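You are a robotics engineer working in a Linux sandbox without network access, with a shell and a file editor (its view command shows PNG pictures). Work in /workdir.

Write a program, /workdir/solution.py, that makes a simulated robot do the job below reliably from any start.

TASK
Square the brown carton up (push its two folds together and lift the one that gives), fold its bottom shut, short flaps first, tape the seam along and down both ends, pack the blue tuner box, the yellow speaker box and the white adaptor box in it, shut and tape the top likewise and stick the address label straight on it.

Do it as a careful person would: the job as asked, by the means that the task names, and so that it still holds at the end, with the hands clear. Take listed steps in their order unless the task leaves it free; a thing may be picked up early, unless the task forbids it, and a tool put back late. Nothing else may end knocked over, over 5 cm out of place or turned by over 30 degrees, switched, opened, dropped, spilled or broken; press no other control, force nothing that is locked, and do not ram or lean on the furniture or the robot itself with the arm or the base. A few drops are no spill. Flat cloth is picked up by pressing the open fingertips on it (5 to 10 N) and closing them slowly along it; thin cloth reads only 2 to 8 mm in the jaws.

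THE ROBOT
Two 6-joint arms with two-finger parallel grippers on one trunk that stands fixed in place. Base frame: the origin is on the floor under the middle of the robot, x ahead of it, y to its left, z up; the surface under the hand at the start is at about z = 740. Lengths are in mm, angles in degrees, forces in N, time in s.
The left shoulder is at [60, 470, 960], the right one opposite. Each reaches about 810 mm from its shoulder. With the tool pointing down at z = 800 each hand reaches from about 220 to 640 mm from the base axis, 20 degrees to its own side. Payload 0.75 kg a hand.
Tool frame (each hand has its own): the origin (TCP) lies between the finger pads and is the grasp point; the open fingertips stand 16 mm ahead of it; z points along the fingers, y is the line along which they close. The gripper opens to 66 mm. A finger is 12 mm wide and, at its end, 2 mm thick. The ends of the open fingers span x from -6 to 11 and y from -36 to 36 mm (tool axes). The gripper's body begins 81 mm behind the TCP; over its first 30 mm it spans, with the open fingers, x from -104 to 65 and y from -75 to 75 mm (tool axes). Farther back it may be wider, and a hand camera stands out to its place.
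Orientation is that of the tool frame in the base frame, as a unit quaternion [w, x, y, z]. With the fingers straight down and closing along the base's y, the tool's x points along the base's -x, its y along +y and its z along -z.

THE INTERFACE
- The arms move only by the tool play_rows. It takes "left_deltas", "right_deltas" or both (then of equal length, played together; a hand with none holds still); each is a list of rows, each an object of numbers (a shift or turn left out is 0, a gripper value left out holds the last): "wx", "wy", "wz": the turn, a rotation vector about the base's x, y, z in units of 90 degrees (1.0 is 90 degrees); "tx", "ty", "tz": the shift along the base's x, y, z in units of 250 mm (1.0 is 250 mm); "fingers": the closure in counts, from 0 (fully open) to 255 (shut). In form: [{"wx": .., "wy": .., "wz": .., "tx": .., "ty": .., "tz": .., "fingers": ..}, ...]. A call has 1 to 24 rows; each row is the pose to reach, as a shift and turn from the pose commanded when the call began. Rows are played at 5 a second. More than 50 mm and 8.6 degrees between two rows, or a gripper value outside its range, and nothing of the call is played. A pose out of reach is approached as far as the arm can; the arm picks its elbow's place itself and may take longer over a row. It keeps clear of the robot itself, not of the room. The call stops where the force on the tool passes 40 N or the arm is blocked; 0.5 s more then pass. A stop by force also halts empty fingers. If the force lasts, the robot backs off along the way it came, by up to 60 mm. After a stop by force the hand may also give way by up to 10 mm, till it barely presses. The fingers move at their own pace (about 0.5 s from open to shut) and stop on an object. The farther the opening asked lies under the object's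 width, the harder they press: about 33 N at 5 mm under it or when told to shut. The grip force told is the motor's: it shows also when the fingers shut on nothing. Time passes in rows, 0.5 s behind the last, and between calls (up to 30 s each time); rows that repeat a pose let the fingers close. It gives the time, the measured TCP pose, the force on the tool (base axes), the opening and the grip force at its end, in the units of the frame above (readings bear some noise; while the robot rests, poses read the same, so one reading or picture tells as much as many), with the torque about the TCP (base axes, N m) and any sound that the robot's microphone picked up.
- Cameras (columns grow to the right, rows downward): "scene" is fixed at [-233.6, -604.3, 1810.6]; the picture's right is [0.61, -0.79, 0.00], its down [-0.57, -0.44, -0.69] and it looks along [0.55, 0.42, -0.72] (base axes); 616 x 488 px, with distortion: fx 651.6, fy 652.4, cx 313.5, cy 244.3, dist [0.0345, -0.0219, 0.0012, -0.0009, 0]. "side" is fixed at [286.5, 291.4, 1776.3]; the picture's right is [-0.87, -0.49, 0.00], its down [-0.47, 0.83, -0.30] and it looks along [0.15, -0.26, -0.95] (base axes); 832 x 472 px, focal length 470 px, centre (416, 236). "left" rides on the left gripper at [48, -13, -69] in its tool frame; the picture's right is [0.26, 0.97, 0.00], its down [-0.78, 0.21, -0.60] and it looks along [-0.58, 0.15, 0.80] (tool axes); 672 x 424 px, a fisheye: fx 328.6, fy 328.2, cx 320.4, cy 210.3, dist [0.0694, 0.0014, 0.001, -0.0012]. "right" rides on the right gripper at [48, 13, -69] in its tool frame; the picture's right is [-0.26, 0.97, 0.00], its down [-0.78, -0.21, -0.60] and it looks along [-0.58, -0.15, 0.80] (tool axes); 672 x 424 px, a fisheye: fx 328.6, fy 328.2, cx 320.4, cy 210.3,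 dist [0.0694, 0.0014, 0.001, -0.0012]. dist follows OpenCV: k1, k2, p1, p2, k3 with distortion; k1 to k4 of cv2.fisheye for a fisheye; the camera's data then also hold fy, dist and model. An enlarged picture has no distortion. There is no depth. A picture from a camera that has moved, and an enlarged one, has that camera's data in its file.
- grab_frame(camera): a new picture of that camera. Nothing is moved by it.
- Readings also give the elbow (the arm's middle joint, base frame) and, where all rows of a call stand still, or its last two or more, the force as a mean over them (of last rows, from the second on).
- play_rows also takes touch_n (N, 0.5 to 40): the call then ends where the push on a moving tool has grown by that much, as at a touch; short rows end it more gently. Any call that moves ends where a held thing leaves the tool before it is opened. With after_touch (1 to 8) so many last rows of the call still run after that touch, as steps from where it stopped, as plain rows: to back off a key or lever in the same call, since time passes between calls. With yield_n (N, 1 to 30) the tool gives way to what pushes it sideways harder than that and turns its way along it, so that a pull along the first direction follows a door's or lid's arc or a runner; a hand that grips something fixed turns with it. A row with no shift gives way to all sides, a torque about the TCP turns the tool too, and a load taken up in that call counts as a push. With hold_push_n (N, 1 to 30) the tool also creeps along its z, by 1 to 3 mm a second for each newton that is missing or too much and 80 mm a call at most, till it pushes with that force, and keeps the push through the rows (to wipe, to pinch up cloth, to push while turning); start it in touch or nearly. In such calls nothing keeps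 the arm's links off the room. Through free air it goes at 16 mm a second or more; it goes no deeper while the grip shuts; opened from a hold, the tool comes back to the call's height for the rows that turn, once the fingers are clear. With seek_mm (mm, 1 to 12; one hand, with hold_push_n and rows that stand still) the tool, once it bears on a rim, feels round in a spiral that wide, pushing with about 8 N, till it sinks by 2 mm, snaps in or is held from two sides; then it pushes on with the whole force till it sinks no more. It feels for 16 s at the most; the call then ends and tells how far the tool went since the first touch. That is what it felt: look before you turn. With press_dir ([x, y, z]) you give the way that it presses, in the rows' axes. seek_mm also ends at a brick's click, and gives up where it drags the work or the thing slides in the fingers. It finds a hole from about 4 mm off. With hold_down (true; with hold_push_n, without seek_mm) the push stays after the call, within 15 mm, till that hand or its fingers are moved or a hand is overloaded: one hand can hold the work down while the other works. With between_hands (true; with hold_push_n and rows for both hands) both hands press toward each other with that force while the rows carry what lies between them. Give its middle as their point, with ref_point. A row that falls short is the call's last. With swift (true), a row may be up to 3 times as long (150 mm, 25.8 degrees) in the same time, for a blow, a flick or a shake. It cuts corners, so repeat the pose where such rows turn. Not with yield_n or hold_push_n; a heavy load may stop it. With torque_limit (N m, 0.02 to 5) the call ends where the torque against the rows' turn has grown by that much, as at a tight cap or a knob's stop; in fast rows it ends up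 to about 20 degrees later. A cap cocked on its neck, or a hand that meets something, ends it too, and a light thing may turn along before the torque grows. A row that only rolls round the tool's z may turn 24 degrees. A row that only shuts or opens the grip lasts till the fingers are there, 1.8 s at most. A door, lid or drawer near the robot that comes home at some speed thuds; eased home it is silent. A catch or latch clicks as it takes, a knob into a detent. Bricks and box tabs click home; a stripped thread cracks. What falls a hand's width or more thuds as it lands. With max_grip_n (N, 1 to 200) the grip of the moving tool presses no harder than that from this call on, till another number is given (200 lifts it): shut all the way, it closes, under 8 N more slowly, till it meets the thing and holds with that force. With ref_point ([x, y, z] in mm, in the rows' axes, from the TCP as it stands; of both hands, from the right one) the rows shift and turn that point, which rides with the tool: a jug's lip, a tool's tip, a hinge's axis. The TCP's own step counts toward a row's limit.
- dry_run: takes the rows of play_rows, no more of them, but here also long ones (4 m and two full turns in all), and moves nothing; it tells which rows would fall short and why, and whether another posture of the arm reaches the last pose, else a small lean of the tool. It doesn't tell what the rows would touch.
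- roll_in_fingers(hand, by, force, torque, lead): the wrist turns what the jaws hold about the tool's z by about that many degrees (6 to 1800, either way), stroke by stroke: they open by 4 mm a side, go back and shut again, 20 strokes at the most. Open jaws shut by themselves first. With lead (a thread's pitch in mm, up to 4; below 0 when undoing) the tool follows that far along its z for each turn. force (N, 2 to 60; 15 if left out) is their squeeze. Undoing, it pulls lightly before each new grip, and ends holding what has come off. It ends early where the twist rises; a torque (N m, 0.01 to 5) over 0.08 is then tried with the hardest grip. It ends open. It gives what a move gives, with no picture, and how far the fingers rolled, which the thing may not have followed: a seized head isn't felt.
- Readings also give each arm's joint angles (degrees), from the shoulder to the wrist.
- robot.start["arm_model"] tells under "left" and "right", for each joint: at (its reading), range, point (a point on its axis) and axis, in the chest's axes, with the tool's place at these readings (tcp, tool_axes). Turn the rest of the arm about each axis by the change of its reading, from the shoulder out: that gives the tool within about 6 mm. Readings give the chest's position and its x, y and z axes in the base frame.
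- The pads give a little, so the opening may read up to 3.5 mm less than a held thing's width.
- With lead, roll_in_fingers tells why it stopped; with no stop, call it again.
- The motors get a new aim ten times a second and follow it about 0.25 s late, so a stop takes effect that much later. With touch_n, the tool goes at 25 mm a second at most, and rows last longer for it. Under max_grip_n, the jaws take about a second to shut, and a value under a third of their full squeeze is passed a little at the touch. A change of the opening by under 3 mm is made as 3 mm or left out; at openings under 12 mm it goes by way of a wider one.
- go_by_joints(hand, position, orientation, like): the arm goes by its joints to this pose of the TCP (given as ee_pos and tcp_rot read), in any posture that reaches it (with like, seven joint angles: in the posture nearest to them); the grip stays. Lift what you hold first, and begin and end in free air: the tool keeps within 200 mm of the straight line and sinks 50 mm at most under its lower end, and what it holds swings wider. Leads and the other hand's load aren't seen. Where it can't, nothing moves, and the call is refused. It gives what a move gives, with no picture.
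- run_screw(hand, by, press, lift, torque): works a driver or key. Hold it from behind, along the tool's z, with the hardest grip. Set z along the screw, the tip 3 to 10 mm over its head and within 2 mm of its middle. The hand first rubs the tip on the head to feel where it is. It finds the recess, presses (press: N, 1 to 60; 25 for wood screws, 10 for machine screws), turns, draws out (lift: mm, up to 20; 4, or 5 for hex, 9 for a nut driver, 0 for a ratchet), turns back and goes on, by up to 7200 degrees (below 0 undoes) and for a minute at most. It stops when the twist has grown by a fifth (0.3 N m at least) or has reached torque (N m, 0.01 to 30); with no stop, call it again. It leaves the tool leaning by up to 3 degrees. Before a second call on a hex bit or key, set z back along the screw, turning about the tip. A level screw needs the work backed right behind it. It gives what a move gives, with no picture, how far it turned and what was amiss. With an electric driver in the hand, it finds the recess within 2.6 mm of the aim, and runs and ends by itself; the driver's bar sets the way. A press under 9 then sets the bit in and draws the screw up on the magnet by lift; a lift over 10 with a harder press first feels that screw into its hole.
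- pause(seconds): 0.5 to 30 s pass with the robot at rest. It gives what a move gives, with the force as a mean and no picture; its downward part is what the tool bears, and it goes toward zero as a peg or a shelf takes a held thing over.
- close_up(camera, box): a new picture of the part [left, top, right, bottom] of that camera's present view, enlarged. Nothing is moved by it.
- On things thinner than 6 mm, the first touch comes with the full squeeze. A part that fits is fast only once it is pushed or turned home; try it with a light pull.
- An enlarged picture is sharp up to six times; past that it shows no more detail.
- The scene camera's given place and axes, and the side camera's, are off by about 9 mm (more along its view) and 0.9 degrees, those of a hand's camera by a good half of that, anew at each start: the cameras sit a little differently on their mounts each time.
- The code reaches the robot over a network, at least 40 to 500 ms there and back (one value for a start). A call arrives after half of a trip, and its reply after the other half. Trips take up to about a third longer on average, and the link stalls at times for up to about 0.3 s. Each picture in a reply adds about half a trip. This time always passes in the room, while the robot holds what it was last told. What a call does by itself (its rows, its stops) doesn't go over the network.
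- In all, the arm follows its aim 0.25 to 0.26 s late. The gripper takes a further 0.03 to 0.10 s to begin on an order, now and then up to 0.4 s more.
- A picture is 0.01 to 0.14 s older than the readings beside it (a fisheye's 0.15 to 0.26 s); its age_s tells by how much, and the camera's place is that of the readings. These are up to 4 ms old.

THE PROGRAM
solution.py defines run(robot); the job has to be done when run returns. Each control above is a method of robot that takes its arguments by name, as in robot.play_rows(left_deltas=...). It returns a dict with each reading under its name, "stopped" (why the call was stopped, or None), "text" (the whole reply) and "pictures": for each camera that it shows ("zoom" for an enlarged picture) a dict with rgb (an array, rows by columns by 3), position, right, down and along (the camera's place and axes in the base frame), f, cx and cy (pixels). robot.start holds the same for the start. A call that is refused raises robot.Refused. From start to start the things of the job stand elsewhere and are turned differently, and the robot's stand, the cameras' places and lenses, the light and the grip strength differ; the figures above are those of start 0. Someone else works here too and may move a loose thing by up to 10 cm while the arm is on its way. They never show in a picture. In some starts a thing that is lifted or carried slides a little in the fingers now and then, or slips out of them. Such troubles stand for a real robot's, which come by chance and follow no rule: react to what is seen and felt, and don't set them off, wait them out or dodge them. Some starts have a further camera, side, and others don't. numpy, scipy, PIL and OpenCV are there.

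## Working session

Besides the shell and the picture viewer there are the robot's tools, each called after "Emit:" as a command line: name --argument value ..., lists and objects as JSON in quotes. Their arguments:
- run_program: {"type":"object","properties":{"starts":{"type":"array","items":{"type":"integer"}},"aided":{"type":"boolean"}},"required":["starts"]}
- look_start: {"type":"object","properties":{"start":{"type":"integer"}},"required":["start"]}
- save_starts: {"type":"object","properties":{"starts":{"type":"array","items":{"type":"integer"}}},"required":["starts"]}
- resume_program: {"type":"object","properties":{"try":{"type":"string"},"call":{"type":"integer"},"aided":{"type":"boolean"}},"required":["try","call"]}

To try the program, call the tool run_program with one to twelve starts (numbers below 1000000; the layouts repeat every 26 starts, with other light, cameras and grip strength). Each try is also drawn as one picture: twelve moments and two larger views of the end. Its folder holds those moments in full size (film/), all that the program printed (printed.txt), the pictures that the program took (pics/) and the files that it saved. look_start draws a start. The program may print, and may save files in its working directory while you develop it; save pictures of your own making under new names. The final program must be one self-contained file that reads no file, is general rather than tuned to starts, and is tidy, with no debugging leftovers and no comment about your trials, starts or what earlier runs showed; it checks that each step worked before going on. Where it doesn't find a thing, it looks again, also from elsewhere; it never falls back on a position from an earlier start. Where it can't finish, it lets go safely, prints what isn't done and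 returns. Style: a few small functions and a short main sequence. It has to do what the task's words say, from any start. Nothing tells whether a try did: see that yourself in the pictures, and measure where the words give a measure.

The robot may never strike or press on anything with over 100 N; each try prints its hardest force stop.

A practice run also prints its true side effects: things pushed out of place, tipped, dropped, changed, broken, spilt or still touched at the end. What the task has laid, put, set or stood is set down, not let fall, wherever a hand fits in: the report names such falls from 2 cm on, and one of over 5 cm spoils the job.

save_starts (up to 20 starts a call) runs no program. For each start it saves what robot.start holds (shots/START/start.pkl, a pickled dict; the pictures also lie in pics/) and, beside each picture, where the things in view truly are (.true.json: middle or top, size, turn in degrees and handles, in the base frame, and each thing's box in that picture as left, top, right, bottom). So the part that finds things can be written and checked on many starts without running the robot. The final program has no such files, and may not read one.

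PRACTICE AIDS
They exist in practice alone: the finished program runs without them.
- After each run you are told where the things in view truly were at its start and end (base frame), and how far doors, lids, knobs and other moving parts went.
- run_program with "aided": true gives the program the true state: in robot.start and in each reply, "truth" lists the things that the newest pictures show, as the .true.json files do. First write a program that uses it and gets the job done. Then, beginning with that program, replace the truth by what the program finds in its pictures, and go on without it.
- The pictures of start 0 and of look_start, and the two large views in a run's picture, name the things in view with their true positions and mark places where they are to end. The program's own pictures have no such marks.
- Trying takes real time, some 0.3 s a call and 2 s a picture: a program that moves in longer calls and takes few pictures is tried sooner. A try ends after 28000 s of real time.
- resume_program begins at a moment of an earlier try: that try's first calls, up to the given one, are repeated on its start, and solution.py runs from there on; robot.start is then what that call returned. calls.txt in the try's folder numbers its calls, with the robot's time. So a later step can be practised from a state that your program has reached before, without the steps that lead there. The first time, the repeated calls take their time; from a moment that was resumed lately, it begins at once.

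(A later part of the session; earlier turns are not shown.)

```bash
cd /workdir; ls; ls dev
```

```text
dev
pics
runs
shots
solution.py
start0
arm.py
bot.py
cal1.py
core.py
dbg.py
design.py
e1.py
e10.py
e11.py
e12.py
e13.py
e14.py
e15.py
e16.py
e2.py
e3.py
e4.py
e5.py
e6.py
e7.py
e8.py
e9.py
fake.py
fit1.py
fit2.py
kin.py
mk.sh
mont.py
pnp.py
pnp0.pkl
pnp1.pkl
pnp7.pkl
see.py
sh.sh
show.sh
steps.py
t1.py
v1.py
```

```bash
cd /workdir/dev; cat core.py arm.py bot.py
```

```text
import numpy as np
import cv2
from scipy.spatial.transform import Rotation as Rot

np.set_printoptions(precision=1, suppress=True, linewidth=200)
X, Y, Z = np.eye(3)

def unit(v):
    v = np.asarray(v, float)
    return v / np.linalg.norm(v)

def turn(axis, deg):
    return Rot.from_rotvec(unit(axis) * np.radians(deg)).as_matrix()

def pose(p, R=np.eye(3)):
    T = np.eye(4); T[:3, :3] = R; T[:3, 3] = p
    return T

def aim(z, y=None, x=None):
    z = unit(z)
    if y is None:
        y = np.cross(z, x)
    y = unit(np.asarray(y, float) - z * np.dot(y, z))
    return np.column_stack([np.cross(y, z), y, z])

def rotvec(R):
    return np.degrees(Rot.from_matrix(R).as_rotvec())

def blend(A, B, s):
    w = Rot.from_matrix(B[:3, :3] @ A[:3, :3].T).as_rotvec()
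    return pose(A[:3, 3] + s * (B[:3, 3] - A[:3, 3]), Rot.from_rotvec(w * s).as_matrix() @ A[:3, :3])

def gap(A, B):
    return np.linalg.norm(A[:3, 3] - B[:3, 3]), np.linalg.norm(rotvec(B[:3, :3] @ A[:3, :3].T))

def quat(R):
    x, y, z, w = Rot.from_matrix(R).as_quat()
    return [float(w), float(x), float(y), float(z)]

CAM = {'left': (np.array([48., -13, -69]), unit([-0.58, 0.15, 0.80])), 'right': (np.array([48., 13, -69]), unit([-0.58, -0.15, 0.80]))}

def project(pic, P):
    """Base-frame points -> pixels."""
    P = np.atleast_2d(P) - pic['position']
    c = P @ np.column_stack([pic['right'], pic['down'], pic['along']])
    d = pic.get('dist')
    if pic.get('model') == 'fisheye':
        r = np.hypot(c[:, 0], c[:, 1]); t = np.arctan2(r, c[:, 2]); t2 = np.minimum(t, 1.5) ** 2
        uv = c[:, :2] * (t * (1 + t2 * (d[0] + t2 * (d[1] + t2 * (d[2] + t2 * d[3])))) / np.maximum(r, 1e-9))[:, None]
    else:
        uv = c[:, :2] / np.maximum(c[:, 2:], 1e-3)
        if d is not None:
            x, y = uv.T; r2 = np.minimum(x * x + y * y, 1.0); k = 1 + r2 * (d[0] + r2 * (d[1] + r2 * d[4]))
            uv = np.column_stack([x * k + 2 * d[2] * x * y + d[3] * (r2 + 2 * x * x), y * k + d[2] * (r2 + 2 * y * y) + 2 * d[3] * x * y])
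    return uv * [pic['f'], pic.get('fy', pic['f'])] + [pic['cx'], pic['cy']]

def around(pic, p, mm):
    u, v = project(pic, p)[0]; r = mm * pic['f'] / np.linalg.norm(np.array(p) - pic['position'])
    h, w = pic['rgb'].shape[:2]
    return [max(0, u - r), max(0, v - r), min(w, u + r), min(h, v + r)]

def sample(img, uv):
    uv = np.asarray(uv, np.float32); flat = uv.reshape(-1, 2); n = len(flat)
    flat = np.pad(flat, ((0, -n % 1000), (0, 0))).reshape(-1, 1000, 2)
    out = cv2.remap(img, flat[..., 0], flat[..., 1], cv2.INTER_LINEAR)
    return out.reshape(-1, *img.shape[2:])[:n].reshape(*uv.shape[:-1], *img.shape[2:])

def put(T, P):
    return np.asarray(P, float) @ T[:3, :3].T + T[:3, 3]

def flat_view(pic, T, us, vs):
    """The picture as it lies on the x-y plane of frame T."""
    U, V = np.meshgrid(us, vs, indexing='ij')
    P = put(T, np.stack([U, V, 0 * U], -1).reshape(-1, 3))
    return sample(pic['rgb'], project(pic, P)).reshape(*U.shape, 3)
from core import *

SIDE = {'left': 1, 'right': -1}
LIMITS = np.array([[-175, 175], [-104, 70], [2, 178], [-175, 175], [-105, 126], [-175, 175]], float)
FLANGE = np.array([[0., 0, 1], [0, 1, 0], [-1, 0, 0]])

def rx(a): c, s = np.cos(np.radians(a)), np.sin(np.radians(a)); return np.array([[1, 0, 0], [0, c, -s], [0, s, c]])
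def ry(a): c, s = np.cos(np.radians(a)), np.sin(np.radians(a)); return np.array([[c, 0, s], [0, 1, 0], [-s, 0, c]])
def rz(a): c, s = np.cos(np.radians(a)), np.sin(np.radians(a)); return np.array([[c, -s, 0], [s, c, 0], [0, 0, 1]])

def links(h, q):
    """Shoulder, elbow, wrist, forearm axes and tool pose at these six joint angles."""
    m = -SIDE[h]
    shoulder = np.array([60., 470 * SIDE[h], 960])
    R = rz(m * q[0]) @ ry(q[1]); elbow = shoulder + R @ [59.6, 0, 300]
    F = R @ ry(q[2] - 90); wrist = elbow + F @ [300., 0, 0]
    R = F @ rx(m * q[3]) @ ry(q[4]) @ rx(m * q[5])
    return shoulder, elbow, wrist, F, pose(wrist + R @ [199.8, 0, 0], R @ FLANGE)

def fk(h, q):
    return links(h, q)[-1]

def ik(h, T, near):
    """The joint angles for a tool pose that lie nearest to `near`; None if it is out of reach."""
    m = -SIDE[h]
    w = T[:3, 3] - 199.8 * T[:3, 2] - [60., 470 * SIDE[h], 960]
    a, r, d = np.hypot(59.6, 300), np.hypot(w[0], w[1]), np.linalg.norm(w)
    if d > a + 299.9 or d < 20: return None
    lean = np.degrees(np.arctan2(59.6, 300))
    q0 = np.degrees(np.arctan2(w[1], w[0]))
    q1 = np.degrees(np.arctan2(r, w[2]) - np.arccos((a * a + d * d - 300 ** 2) / (2 * a * d))) - lean
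    q2 = np.degrees(np.arccos((d * d - a * a - 300 ** 2) / (600 * a))) + lean
    W = (rz(q0) @ ry(q1 + q2 - 90)).T @ T[:3, :3] @ FLANGE.T
    best = None
    for s in (1, -1):
        q = np.array([m * q0, q1, q2, m * np.degrees(np.arctan2(s * W[1, 0], -s * W[2, 0])),
                      s * np.degrees(np.arccos(np.clip(W[0, 0], -1, 1))), m * np.degrees(np.arctan2(s * W[0, 1], s * W[0, 2]))])
        q[[3, 5]] += 360 * np.round((np.asarray(near)[[3, 5]] - q[[3, 5]]) / 360)
        if best is None or np.abs(q - near).sum() < np.abs(best - near).sum(): best = q
    return best

def six(r, h):
    return np.delete(np.array(r[h + '_joint angles'], float), 2)

def jacobian(h, q):
    """Tool shift (mm) and turn (degrees) per degree of each joint."""
    T = fk(h, q); cols = []
    for d in np.eye(6) * 0.01:
        U = fk(h, q + d)
        cols.append(np.r_[U[:3, 3] - T[:3, 3], rotvec(U[:3, :3] @ T[:3, :3].T)] / 0.01)
    return np.array(cols).T

def torques(r, h):
    J = jacobian(h, six(r, h))
    return J[:3].T @ r[h + '_force'] * (0.18 / np.pi) + J[3:].T @ r[h + '_ft_torque']

def inside(q):
    return q is not None and (q > LIMITS[:, 0]).all() and (q < LIMITS[:, 1]).all()

def follow(h, q, poses, step=12):
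    """Joint angles along straight lines through these poses; None if a limit is met."""
    out = []
    for T in poses:
        A = fk(h, q); d, a = gap(A, T); n = int(max(d / 40, a / step)) + 1
        for i in range(n):
            q = ik(h, blend(A, T, (i + 1) / n), q)
            if not inside(q): return None
            out.append(q)
    return out

def posture(h, poses, near):
    """The posture at the first pose from which all the others can be followed, nearest to `near`."""
    best = None
    for seed in ([0, 0, 0, 0, 60, 0], [0, 0, 0, 0, -60, 0], [0, 0, 0, 90, 60, 0], [0, 0, 0, -90, 60, 0], [0, 0, 0, 90, -60, 0], [0, 0, 0, -90, -60, 0]):
        q = ik(h, poses[0], np.array(seed, float))
        if q is None: return None
        q[[3, 5]] = (q[[3, 5]] + 180) % 360 - 180
        if inside(q) and follow(h, q, poses[1:]) is not None and (best is None or np.abs(q - near).sum() < np.abs(best - near).sum()): best = q
    return best
from see import *

STICK = np.array([0.12, 0.85, 0.35, 0.12, 0.13, 0.13])

def sag(h, q):
    """How far the arm's own weight turns each joint off its command."""
    shoulder, elbow, wrist, F, T = links(h, q)
    out = rz(-SIDE[h] * q[0])[:, 0]; hand = T[:3, 3] - wrist
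    bend = F @ rx(-SIDE[h] * q[3])[:, 1]
    down = np.cross(hand, -Z)
    return np.array([0, (2.0 * (elbow - shoulder) + 1.0 * (wrist - shoulder) + 1.0 * (T[:3, 3] - shoulder)) @ out,
                     (1.6 * (wrist - elbow) + 0.4 * (T[:3, 3] - elbow)) @ out,
                     -SIDE[h] * 2.3 * down @ F[:, 0], 0.85 * down @ bend, 0]) / 1000

class Bot:
    def __init__(self, robot):
        self.robot, self.last = robot, robot.start
        self.q = {h: six(self.last, h) for h in SIDE}
        self.bias = {h: np.zeros(16) for h in SIDE}
        self.mount = {h: np.linalg.inv(fk(h, self.q[h])) @ cam_pose(robot.start['pictures'][h]) for h in SIDE if h in robot.start['pictures']}
        self.drag = {h: np.zeros(6) for h in SIDE}
        self.cmd = {h: self.command(h, self.q[h], self.drag[h]) for h in SIDE}
        self.log = open('log.txt', 'w'); self.calls = 0; self.truth = {t['name']: t for t in robot.start.get('truth', [])}

    def say(self, *a):
        print(*a, file=self.log, flush=True)

    def command(self, h, q, drag):
        return fk(h, q - self.error(h, q) - sag(h, q) + STICK * drag)

    def error(self, h, q, bias=None):
        """True joint angles less the read ones."""
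        x = self.bias[h] if bias is None else bias
        return x[:6] + np.r_[0, x[12:16] * sag(h, q)[1:5], 0]

    def joints(self, h):
        q = six(self.last, h)
        return q + self.error(h, q)

    def look(self, h):
        """A picture from this hand, with the camera's true place and a mask of what the robot doesn't hide."""
        view = placed(self.shot(h), self.at(h) @ self.mount[h] @ nudge(self.bias[h][6:12]))
        other = 'left' if h == 'right' else 'right'; rough = not self.bias[h].any()
        hidden = paint(view, np.concatenate([fingers(self.at(h), self.last[h + '_finger_gap'], 6 if rough else 2),
                                             arm_blocks(other, self.joints(other), self.last[other + '_finger_gap'], 25 if rough else 5)]))
        hidden[[0, 1, -2, -1]] = hidden[:, [0, 1, -2, -1]] = 1
        smooth = cv2.GaussianBlur(view['rgb'].astype(np.float32), (0, 0), 0.7)
        return dict(view, smooth=smooth, chroma=chroma(smooth), clear=(1 - hidden).astype(np.float32), hand=h, read=six(self.last, h))

    def at(self, h):
        return fk(h, self.joints(h))

    def want(self, h):
        return fk(h, self.q[h])

    def report(self, hands):
        r = self.last
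        for h in hands:
            A, W = self.at(h), self.want(h)
            self.say('  #%d t=%.0f' % (self.calls, r['time']), h[0], A[:3, 3].round(), 'err', A[:3, 3] - W[:3, 3], rotvec(A[:3, :3] @ W[:3, :3].T), 'F', np.round(r[h + '_force']), 'gap', r[h + '_finger_gap'], 'q', self.joints(h).round(), (r['stopped'] or '')[:90], [l for l in r['text'].split('\n') if 'sound' in l or 'hear' in l or 'short' in l] or '')

    def play(self, paths, fingers={}, free=False, **kw):
        """paths: hand -> joint angles, row by row."""
        n = len(next(iter(paths.values())))
        for i in range(0, n, 24):
            args, plan = {}, {}
            for h, path in paths.items():
                q, drag, C, rows, plan[h] = self.q[h], self.drag[h], self.cmd[h], [], []
                prev = C
                for nxt in path[i:i + 24]:
                    drag = np.clip(drag + (nxt - q) / 0.15, -1, 1); q = nxt
                    T = self.command(h, q, drag)
                    d, a = gap(prev, T)
                    prev = T = blend(prev, T, min(1, 49.5 / max(d, 1), 8.5 / max(a, 1)))
                    row = dict(zip(('tx', 'ty', 'tz', 'wx', 'wy', 'wz'), map(float, np.r_[(T[:3, 3] - C[:3, 3]) / 250, rotvec(T[:3, :3] @ C[:3, :3].T) / 90])))
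                    if fingers.get(h) is not None: row['fingers'] = int(fingers[h])
                    rows.append(row); plan[h].append((q, drag, T))
                args[h + '_deltas'] = rows
            self.last = self.robot.play_rows(**args, **kw); self.calls += 1
            for h in paths:
                self.q[h], self.drag[h], self.cmd[h] = plan[h][-1]
            self.report(paths)
            if self.last['stopped']:
                for h in paths:
                    self.q[h] = self.joints(h); self.cmd[h] = fk(h, six(self.last, h))
                return False
        if free:
            for h in paths:
                A, W, C = fk(h, six(self.last, h)), fk(h, self.q[h] - self.error(h, self.q[h])), self.cmd[h]
                self.cmd[h] = pose(C[:3, 3] + free * (A[:3, 3] - W[:3, 3]), turn(rotvec(A[:3, :3] @ W[:3, :3].T) + 1e-9, free * gap(A, W)[1]) @ C[:3, :3])
        return True

    def move(self, left=None, right=None, mm=36, deg=6.5, lf=None, rf=None, **kw):
        """Each goal is a pose (straight line) or six joint angles (line in joint space), or a list of such."""
        goals = {h: (g if isinstance(g, list) else [g]) for h, g in (('left', left), ('right', right)) if g is not None}
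        paths = {h: [self.q[h]] for h in goals}
        for k in range(max(map(len, goals.values()))):
            nxt = {h: g[min(k, len(g) - 1)] for h, g in goals.items()}
            def leg(h, n):
                q, g = paths[h][-1], nxt[h]
                if g.ndim == 1: return [q + (g - q) * (i + 1) / n for i in range(n)]
                A, out = fk(h, q), []
                for i in range(n):
                    q = ik(h, blend(A, g, (i + 1) / n), q)
                    if q is None or (q < LIMITS[:, 0]).any() or (q > LIMITS[:, 1]).any(): raise ValueError('%s out of reach %s %s' % (h, g[:3, 3], q))
                    out.append(q)
                return out
            n = 1
            for h in goals:
                Ts = [fk(h, q) for q in [paths[h][-1]] + leg(h, 8)]
                n = max(n, *(int(np.ceil(8 * max(d / mm, a / deg))) for d, a in map(gap, Ts, Ts[1:])))
            for h in goals: paths[h] += leg(h, n)
        return self.play({h: p[1:] for h, p in paths.items()}, {'left': lf, 'right': rf}, **kw)

    def shot(self, cam, box=None):
        r = self.robot.grab_frame(camera=cam) if box is None else self.robot.close_up(camera=cam, box=[int(b) for b in box])
        self.calls += 1
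        self.truth = {t['name']: t for t in r.get('truth', [])}
        return next(iter(r['pictures'].values()))
```

```bash
cd /workdir/dev; cat steps.py dbg.py e16.py; cat mk.sh sh.sh
```

```text
from bot import *

BROWN = np.array([0.22, 0.38])
PARK = np.array([0, -20, 105, 0, 80, 0.])
SURVEY = np.array([[19, -32, 123, 27, 80, -6], [94, -26, 145, -70, 57, -26], [74, -7, 128, -27, 32, 87],
                   [45, 7, 95, 16, 66, 8], [1, 42, 77, 73, 98, 67], [-1, 3, 143, 85, 66, -20]], float)
BIAS = np.r_[1.5, 1.5, 1.5, 3, 3, 3, 4, 4, 4, 0.4, 0.4, 0.4, 0.7, 0.7, 0.7, 0.7]
FLAT_TOP = pose([0, -85, -77])

def level(p, yaw=0.0):
    return pose(p, rz(yaw))

def yaw_of(T):
    return np.degrees(np.arctan2(T[1, 0], T[0, 0]))

def solve_bias(b, views):
    """Both arms' joint offsets and camera mounts, and the flat carton's place, from several views of it."""
    flat = carton(2.0); likes, cams = [], []
    area = level([430, -20, TABLE + 12])
    for v in views:
        colour = main_colour(v, paint(v, [put(area, block([0, 0, 0], [240, 380, 1]))]), BROWN)
        likes.append(likeness(v, colour))
    spots = [search(v, like, area, (272, 410), 200, np.arange(-24, 25, 3), 5.0)[0] for v, like in zip(views, likes)]
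    area = level(np.median([s[:3, 3] for s in spots], 0), np.median([yaw_of(s) for s in spots]))
    C = area @ np.linalg.inv(FLAT_TOP); hits = []
    for v, like in zip(views, likes):
        T = area @ np.linalg.inv(search(v, like, area, (272, 410), 70, np.arange(-8, 9, 2))[0]) @ cam_pose(v)
        x, _ = fit([v], [like], lambda x: [(placed(v, T @ nudge(x)), put(C, flat))], np.array([30, 30, 30, 4, 4, 4.]), (18, 12, 7, 4))
        hits.append(edge_hits(placed(v, T @ nudge(x)), put(C, flat), like, 3))
    def model(x):
        bias = {'left': x[:16], 'right': x[16:32]}; solids = put(C @ level([x[32], x[33], 0], x[34]), flat)
        return [(placed(v, fk(v['hand'], v['read'] + b.error(v['hand'], v['read'], bias[v['hand']])) @ b.mount[v['hand']] @ nudge(bias[v['hand']][6:12])), solids) for v in views]
    sigma = np.r_[BIAS, BIAS, 30, 30, 5]
    x = least_squares(lambda x: np.concatenate([misses(v, s, h) / 3 for (v, s), h in zip(model(x), hits)] + [x / sigma]), np.zeros(35), x_scale=sigma, loss='soft_l1', max_nfev=12).x
    x, found = fit(views, likes, model, sigma, (6, 3), start=x)
    return {'left': x[:16], 'right': x[16:32]}, C @ level([x[32], x[33], 0], x[34]), found

def calibrate(b):
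    views = []
    for q in SURVEY:
        b.move(left=q, right=q, free=0.7)
        b.move(left=q, right=q)
        views += [b.look(h) for h in SIDE]
    bias, C, found = solve_bias(b, views)
    b.say('found', np.round(found, 2), 'C', C[:3, 3], yaw_of(C), '\n', bias)
    for h in SIDE:
        b.bias[h] = bias[h]; b.q[h] = b.q[h] + b.error(h, b.q[h])
    return C, views

def truth_line(b):
    t = b.truth; s = []
    c = t.get('brown carton')
    if c: s.append('C %s yaw %s tilt %s' % (c['centre'], c['yaw'], c['tilt']))
    for n, v in t.items():
        if 'now' in v: s.append("%s=%.1f" % (''.join(w[0] for w in n.split()[2:]), v['now']))
    b.say("   TRUTH", ' '.join(s))

def peek(b, cam='scene', p=None, mm=260):
    pic = b.robot.start['pictures'].get(cam)
    if p is None: b.shot(cam)
    else: b.shot(cam, around(pic, p, mm))
    truth_line(b)

def tool(tip, z, y=None, x=None, ahead=17):
    R = aim(z, y, x)
    return pose(np.asarray(tip, float) - ahead * R[:, 2], R)

import pickle, os, traceback
def keep(b, name, **extra):
    """State for resume_program."""
    b.say('KEEP', name, 'call', b.calls)
    pickle.dump(({k: getattr(b, k) for k in ('q', 'drag', 'cmd', 'bias', 'mount', 'calls', 'truth')}, extra, {k: v for k, v in b.last.items() if k != 'pictures'}), open(name + '.pkl', 'wb'))

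def restore(b, path):
    state, extra, b.last = pickle.load(open(path, 'rb'))
    for k, v in state.items(): setattr(b, k, v)
    return extra

def slim(v):
    return {k: x for k, x in v.items() if k not in ('smooth', 'chroma', 'clear')}

SCENE = {}
def cams(run='009_start7'):
    import json
    for c in ('scene', 'side'):
        d = json.load(open(f'/workdir/runs/{run}/pics/000_{c}.json'))
        d = {k: (np.array(v) if isinstance(v, list) else v) for k, v in d.items()}
        d['rgb'] = cv2.imread(f'/workdir/runs/{run}/pics/000_{c}.png'); SCENE[c] = d

def peek(b, cam='scene', p=None, mm=260):
    if p is None: b.shot(cam)
    else: b.shot(cam, around(SCENE.get(cam) or b.robot.start['pictures'][cam], p, mm))
    truth_line(b)
cosd = lambda a: np.cos(np.radians(a))
sind = lambda a: np.sin(np.radians(a))
def gunline(b, h='right'):
    g = b.truth.get('red tape gun'); T = b.at(h)
    if g: b.say('   GUN', g['centre'], 'yaw', g['yaw'], 'tilt', g['tilt'], g['size'], 'in tool: centre', put(np.linalg.inv(T), g['centre']), 'handle', put(np.linalg.inv(T), g['handles'][0]))
    b.say('   OTHER', [t for n, t in b.truth.items() if 'tape' in n and 'gun' not in n])
def gun_at(K, p, beta, go=-X):
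    back = go * cosd(beta) + Z * sind(beta); z = np.cross(Z, go); x = -back
    return pose(p, np.column_stack([x, np.cross(z, x), z])) @ np.linalg.inv(K)
def droop(d, c):
    return pose(c, np.column_stack([[-cosd(d), 0, sind(d)], Y, [-sind(d), 0, -cosd(d)]])) @ pose([142.5, -51.5, 1])
NAMES = ('front', 'left', 'back', 'right')
def true_carton(b, guess=None):
    """C, wall, bottom, top from the truth; angles not in view keep their last values."""
    t = b.truth; s = b.__dict__.setdefault('ts', dict(wall=2.0, bottom=[0] * 4, top=[0] * 4))
    for n in ('left', 'right', 'back'):
        w = t.get('brown carton %s wall' % n)
        if w: s['wall'] = w['now'] if n != 'back' else 180 - w['now']
    seen = ''
    for e in ('bottom', 'top'):
        for i, n in enumerate(NAMES):
            f = t.get('brown carton %s %s flap' % (n, e))
            if f: s[e][i] = f['now']
            seen += ' %s%.0f' % ('' if i else e[0] + ':', f['now']) if f else ' %s-' % ('' if i else e[0] + ':')
    M = carton(s['wall'], s['bottom'], s['top']).mean(1); A, B = [], []
    for i, n in enumerate(NAMES):
        for k, name in enumerate(('brown carton %s wall' % n if i else 'brown carton', 'brown carton %s bottom flap' % n, 'brown carton %s top flap' % n)):
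            if name in t: A.append(M[3 * i + k]); B.append(t[name]['centre'])
    if len(A) < 4: b.say('   TRUE too few', seen); return None, s
    A, B = np.array(A), np.array(B); R = Rot.align_vectors(B - B.mean(0), A - A.mean(0))[0].as_matrix()
    C = pose(B.mean(0) - R @ A.mean(0), R)
    b.say('   TRUE mid', put(C, M[::3].mean(0)).round(), 'x', (100 * R[:, 0]).round(), 'y', (100 * R[:, 1]).round(), 'wall %.1f' % s['wall'], seen, 'res %.1f' % np.abs(put(C, A) - B).max())
    return C, s

def watch(b, p=(420, 0, 860), mm=260, cam='scene'):
    b.shot(cam, around(SCENE.get(cam) or b.robot.start['pictures'][cam], p, mm))
    return true_carton(b)

def panel(i, wall=90.0, end=-1, angle=0.0):
    """Frame of a flap in the carton's frame: origin mid-hinge, x out along the flap, z toward its inner face."""
    lean = 170 * np.array([0, -np.cos(np.radians(wall)), np.sin(np.radians(wall))])
    ring = [np.array([0, -120., -85]), np.array([0, 120., -85])]; ring += [ring[1] + lean, ring[0] + lean]
    a, c = ring[i], ring[(i + 1) % 4]; inward = np.cross(X, unit(c - a))
    d = end * X * cosd(angle) + inward * sind(angle); n = inward * cosd(angle) - end * X * sind(angle)
    return pose((a + c) / 2 - 2 * inward + end * (50.7, 46.7)[i % 2] * X, np.column_stack([d, np.cross(n, d), n]))
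def show_ik(h, poses, q=None):
    q = np.array([0, 0, 0, 0, 60, 0.]) if q is None else q
    for T in poses:
        n = ik(h, T, q); print('  ik', T[:3, 3].round(), (100 * T[:3, 2]).round(), n if n is None else n.round())
        q = q if n is None else n
def stood(p, yaw=0.0):
    """Carton frame, bottom up, y along +Y."""
    return pose([p[0], p[1], TABLE + 137.2], rz(yaw) @ np.column_stack([-Z, Y, X]))
def poke(C, i, a, r, tilt, off=2.0, end=-1, yaw=0):
    F = C @ panel(i, 90, end, a); inward = rz(yaw) @ C[:3, :3] @ panel(i, 90, end, 0)[:3, 2]
    return tool(put(F, [r, 0, -off]), -Z * cosd(tilt) + inward * sind(tilt), x=inward)
def up(T, d): return pose([0, 0, d]) @ T
def back(T, d): return T @ pose([0, 0, -d])
def goto(b, h, poses, **k):
    q = posture(h, poses, b.q[h])
    if q is None: show_ik(h, poses); raise ValueError('no posture')
    return b.move(**{h: q}, free=1, **k)
def gun_grip(d, gx=-50):
    """Roller frame in the tool, flipped grip."""
    K = droop(d, [0, 0, 0]); pivot = put(K @ np.linalg.inv(pose([142.5, -51.5, 1])), [gx, -17, -4])
    return pose([0, 0, 0], rz(180)) @ pose([0, 0, 5] - pivot) @ K
def gunline(b, h='right'):
    g = b.truth.get('red tape gun'); I = np.linalg.inv(b.at(h))
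    if g:
        c, k = put(I, g['centre']), put(I, g['handles'][0]); d = c - k
        b.say('   GUN', g['centre'], 'yaw', g['yaw'], 'tilt', g['tilt'], 'in tool', c, k, 'droop %.1f twist %.1f' % (np.degrees(np.arctan2(d[2], d[0])), np.degrees(np.arctan2(-d[1], np.hypot(d[0], d[2]))) - 10.3))
    o = [t for n, t in b.truth.items() if 'tape' in n and 'gun' not in n]
    if o: b.say('   OTHER', o)
def run(robot):
    b = Bot(robot); restore(b, '/workdir/runs/025_start7/short.pkl'); cams()
    C, s = true_carton(b); G = stood([410, 0], 48)
    def nip(i, d): return tool(put(C @ panel(i), [-d, 0, 0]) + 6 * C[:3, 2], -Z * cosd(12) + C[:3, 2] * sind(12), x=-C[:3, 2])
    b.move(left=up(b.want('left'), 30), right=up(b.want('right'), 30), lf=0, rf=0, free=1)
    b.move(left=nip(1, -100), right=nip(3, -100), free=1)
    b.move(left=nip(1, -40), right=nip(3, -40), free=1)
    b.move(left=nip(1, 30), right=nip(3, 30), mm=10); watch(b)
    for f in (150, 200, 216):
        b.move(left=[nip(1, 30)] * 2, right=[nip(3, 30)] * 2, lf=f, rf=f); watch(b)
    b.move(left=[nip(1, 30)] * 3, right=[nip(3, 30)] * 3, lf=0, rf=0)
    b.move(left=nip(1, -100), right=nip(3, -100), mm=15); C, s = watch(b)
    keep(b, 'nipped')
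    grip = lambda C: tool(put(C @ panel(0), [86.5 - 25, 0, 0]), -Z * cosd(25) + C[:3, 1] * sind(25), x=C[:3, 1])
    b.move(left=pose([380, 300, 1080], b.want('left')[:3, :3]), right=up(b.want('right'), 40), rf=100, free=1)
    goto(b, 'right', [up(grip(C), 60), grip(C), grip(G)])
    b.move(right=grip(C), mm=15); b.move(right=[grip(C)] * 3, rf=255)
    b.move(right=[up(grip(C), 12)] + [up(grip(blend(C, G, t)), 12) for t in (.33, .66, 1)], mm=12, deg=4); b.move(right=grip(G), mm=5)
    b.move(right=[grip(G)] * 3, rf=100); b.move(right=up(grip(G), 70), mm=15)
    C, s = watch(b); C = C if gap(C, G)[0] < 25 and gap(C, G)[1] < 15 else G
    def both(*ps, **k): return dict(left=[poke(C, 2, *p, yaw=50, **k) for p in ps], right=[poke(C, 0, *p, yaw=40, **k) for p in ps])
    for h in SIDE: goto(b, h, both((0, 130, 40), (0, 65, 40), (90, 60, 40), off=30)[h], lf=255, rf=255)
    b.move(**both((0, 65, 40), off=25), free=1)
    b.move(**both((0, 65, 40), (20, 65, 40)), mm=8); watch(b)
    b.move(**both((45, 65, 40)), mm=8); watch(b)
    b.move(**both((70, 62, 40), (90, 60, 40)), mm=8); watch(b)
    b.move(**both((100, 60, 40)), mm=8); watch(b)
    b.move(**both((70, 62, 40), (45, 65, 40), (25, 120, 40)), mm=10); C2, s = watch(b); C = C2 if gap(C2, C)[0] < 25 and gap(C2, C)[1] < 15 else C
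    keep(b, 'long', C=C)
    N = level([421, -473, 777], -5); R = N[:3, :3]
    H = lambda z: pose(put(N, [-50, -17, z]), R @ rz(-9) @ aim(-Z, -Y))
    go = C[:3, 1]
    hold = lambda z: tool(put(C, [-52.7 - z, 85, 0]), -Z * cosd(43) - go * sind(43), x=go)
    b.move(left=up(b.want('left'), 30), right=pose([380, -330, 1050], b.want('right')[:3, :3]), lf=0, rf=60, free=1)
    goto(b, 'left', [hold(100), hold(0)])
    b.move(left=hold(0), mm=8); watch(b)
    keep(b, 'held', C=C)
#!/bin/bash
# usage: mk.sh exp.py  -> concatenates the library files and the experiment into solution.py
cd /workdir/dev; cat "$@" | grep -v '^from \(core\|kin\|bot\|arm\|see\|steps\) import' > ../solution.py
#!/bin/bash
# short log + montage of the last N pictures of the last run
cd /workdir; r=$(ls -t runs | head -1); echo $r
sed 's/ q \[[^]]*\]//; s/  */ /g; s/\[ /[/g; s/\. / /g; s/\.\]/]/g' runs/$r/log.txt | grep -v "${3:-NOTHING}" | cut -c1-${4:-130} | tail -${2:-60}; tail -4 runs/$r/printed.txt
[ "${1:-8}" -gt 0 ] && python3 dev/mont.py ${r} $(ls runs/$r/pics | grep png | tail -${1:-8} | sed 's/.png//') -c 4 -s ${S:-0.55}
```

Emit:
resume_program --try "025_start7" --call 135 --aided true

```text
start 7: the program ran to its end; ended at 331 s after 41 calls; force stops 0; side effects: spares carton back bottom is still touched; spares carton front bottom is still touched; picture: runs/027_start7/film.png
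truly, at the start (base frame, mm): brown carton middle [391.0, 70.0, 742.0], turned -90.0 degrees; blue tuner box middle [547.0, 318.0, 768.0], turned -86.0 degrees; brown carton inside top [346.0, 70.0, 829.0], turned -90.0 degrees; yellow speaker box middle [452.0, 317.0, 766.0], turned -89.0 degrees; white adaptor box middle [352.0, 316.0, 772.0], turned -92.0 degrees; address label middle [513.0, -354.0, 823.0], turned -95.0 degrees; brown carton back wall middle [391.0, -100.0, 752.0], turned to 178.0 degrees (shut 90.0, open 0.0); brown carton back bottom flap middle [298.0, -100.0, 752.0], turned to 0.1 degrees (shut 90.0, open 0.0); brown carton right wall middle [392.0, -135.0, 745.0], turned to 2.0 degrees (shut 90.0, open 0.0); brown carton right bottom flap middle [302.0, -136.0, 745.0], turned to -0.1 degrees (shut 90.0, open 0.0); brown carton back top flap middle [485.0, -99.0, 752.0], turned to 0.1 degrees (shut 90.0, open 0.0); order board middle [442.0, 317.0, 744.0], turned -89.0 degrees; brown carton right top flap middle [482.0, -135.0, 745.0], turned to -0.1 degrees (shut 90.0, open 0.0); brown carton front bottom flap middle [297.0, 69.0, 742.0], turned to -0.0 degrees (shut 90.0, open 0.0); brown carton left wall middle [390.0, 105.0, 749.0], turned to 2.0 degrees (shut 90.0, open 0.0); brown carton left bottom flap middle [300.0, 105.0, 749.0], turned to 0.1 degrees (shut 90.0, open 0.0)
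truly, at the end (base frame, mm): brown carton middle [350.0, -64.0, 876.0], turned -43.0 degrees; blue tuner box middle [547.0, 318.0, 768.0], turned -86.0 degrees; brown carton inside top [409.0, 0.0, 921.0], turned -43.0 degrees; yellow speaker box middle [452.0, 317.0, 766.0], turned -89.0 degrees; white adaptor box middle [352.0, 316.0, 772.0], turned -92.0 degrees; address label middle [513.0, -354.0, 823.0], turned -95.0 degrees; brown carton left bottom flap middle [352.0, 51.0, 919.0], turned to 95.5 degrees (shut 90.0, open 0.0); brown carton left wall middle [321.0, 81.0, 876.0], turned to 88.0 degrees (shut 90.0, open 0.0); brown carton front bottom flap middle [378.0, -33.0, 936.0], turned to 78.2 degrees (shut 90.0, open 0.0); brown carton back bottom flap middle [443.0, 29.0, 935.0], turned to 80.1 degrees (shut 90.0, open 0.0); brown carton back wall middle [472.0, 60.0, 876.0], turned to 92.0 degrees (shut 90.0, open 0.0); brown carton left top flap middle [321.0, 81.0, 787.0], turned to -0.9 degrees (shut 90.0, open 0.0); brown carton right bottom flap middle [470.0, -55.0, 916.0], turned to 99.6 degrees (shut 90.0, open 0.0); brown carton front top flap middle [351.0, -63.0, 783.0], turned to 1.7 degrees (shut 90.0, open 0.0); brown carton back top flap middle [472.0, 60.0, 783.0], turned to 0.1 degrees (shut 90.0, open 0.0); brown carton right wall middle [500.0, -85.0, 876.0], turned to 88.0 degrees (shut 90.0, open 0.0)
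truly, parts that move: brown carton back wall turns from 90 (shut) to 0 (open) degrees: 178 at the start, 92 to 178 on the way, 92 at the end; brown carton back bottom flap turns from 90 (shut) to 0 (open) degrees: 0.1 at the start, -0.6 to 90.6 on the way, 80.1 at the end; brown carton right wall turns from 90 (shut) to 0 (open) degrees: 2 at the start, 2 to 88 on the way, 88 at the end; brown carton right bottom flap turns from 90 (shut) to 0 (open) degrees: -0.1 at the start, -0.1 to 171.6 on the way, 99.6 at the end; brown carton back top flap turns from 90 (shut) to 0 (open) degrees: 0.1 at the start, -0.2 to 0.9 on the way, 0.1 at the end; brown carton right top flap turns from 90 (shut) to 0 (open) degrees: -0.1 at the start, -1.4 to -0.1 on the way, -1.3 at the end; brown carton front bottom flap turns from 90 (shut) to 0 (open) degrees: -0 at the start, -2.7 to 90.6 on the way, 78.2 at the end; brown carton left wall turns from 90 (shut) to 0 (open) degrees: 2 at the start, 2 to 88 on the way, 88 at the end
```

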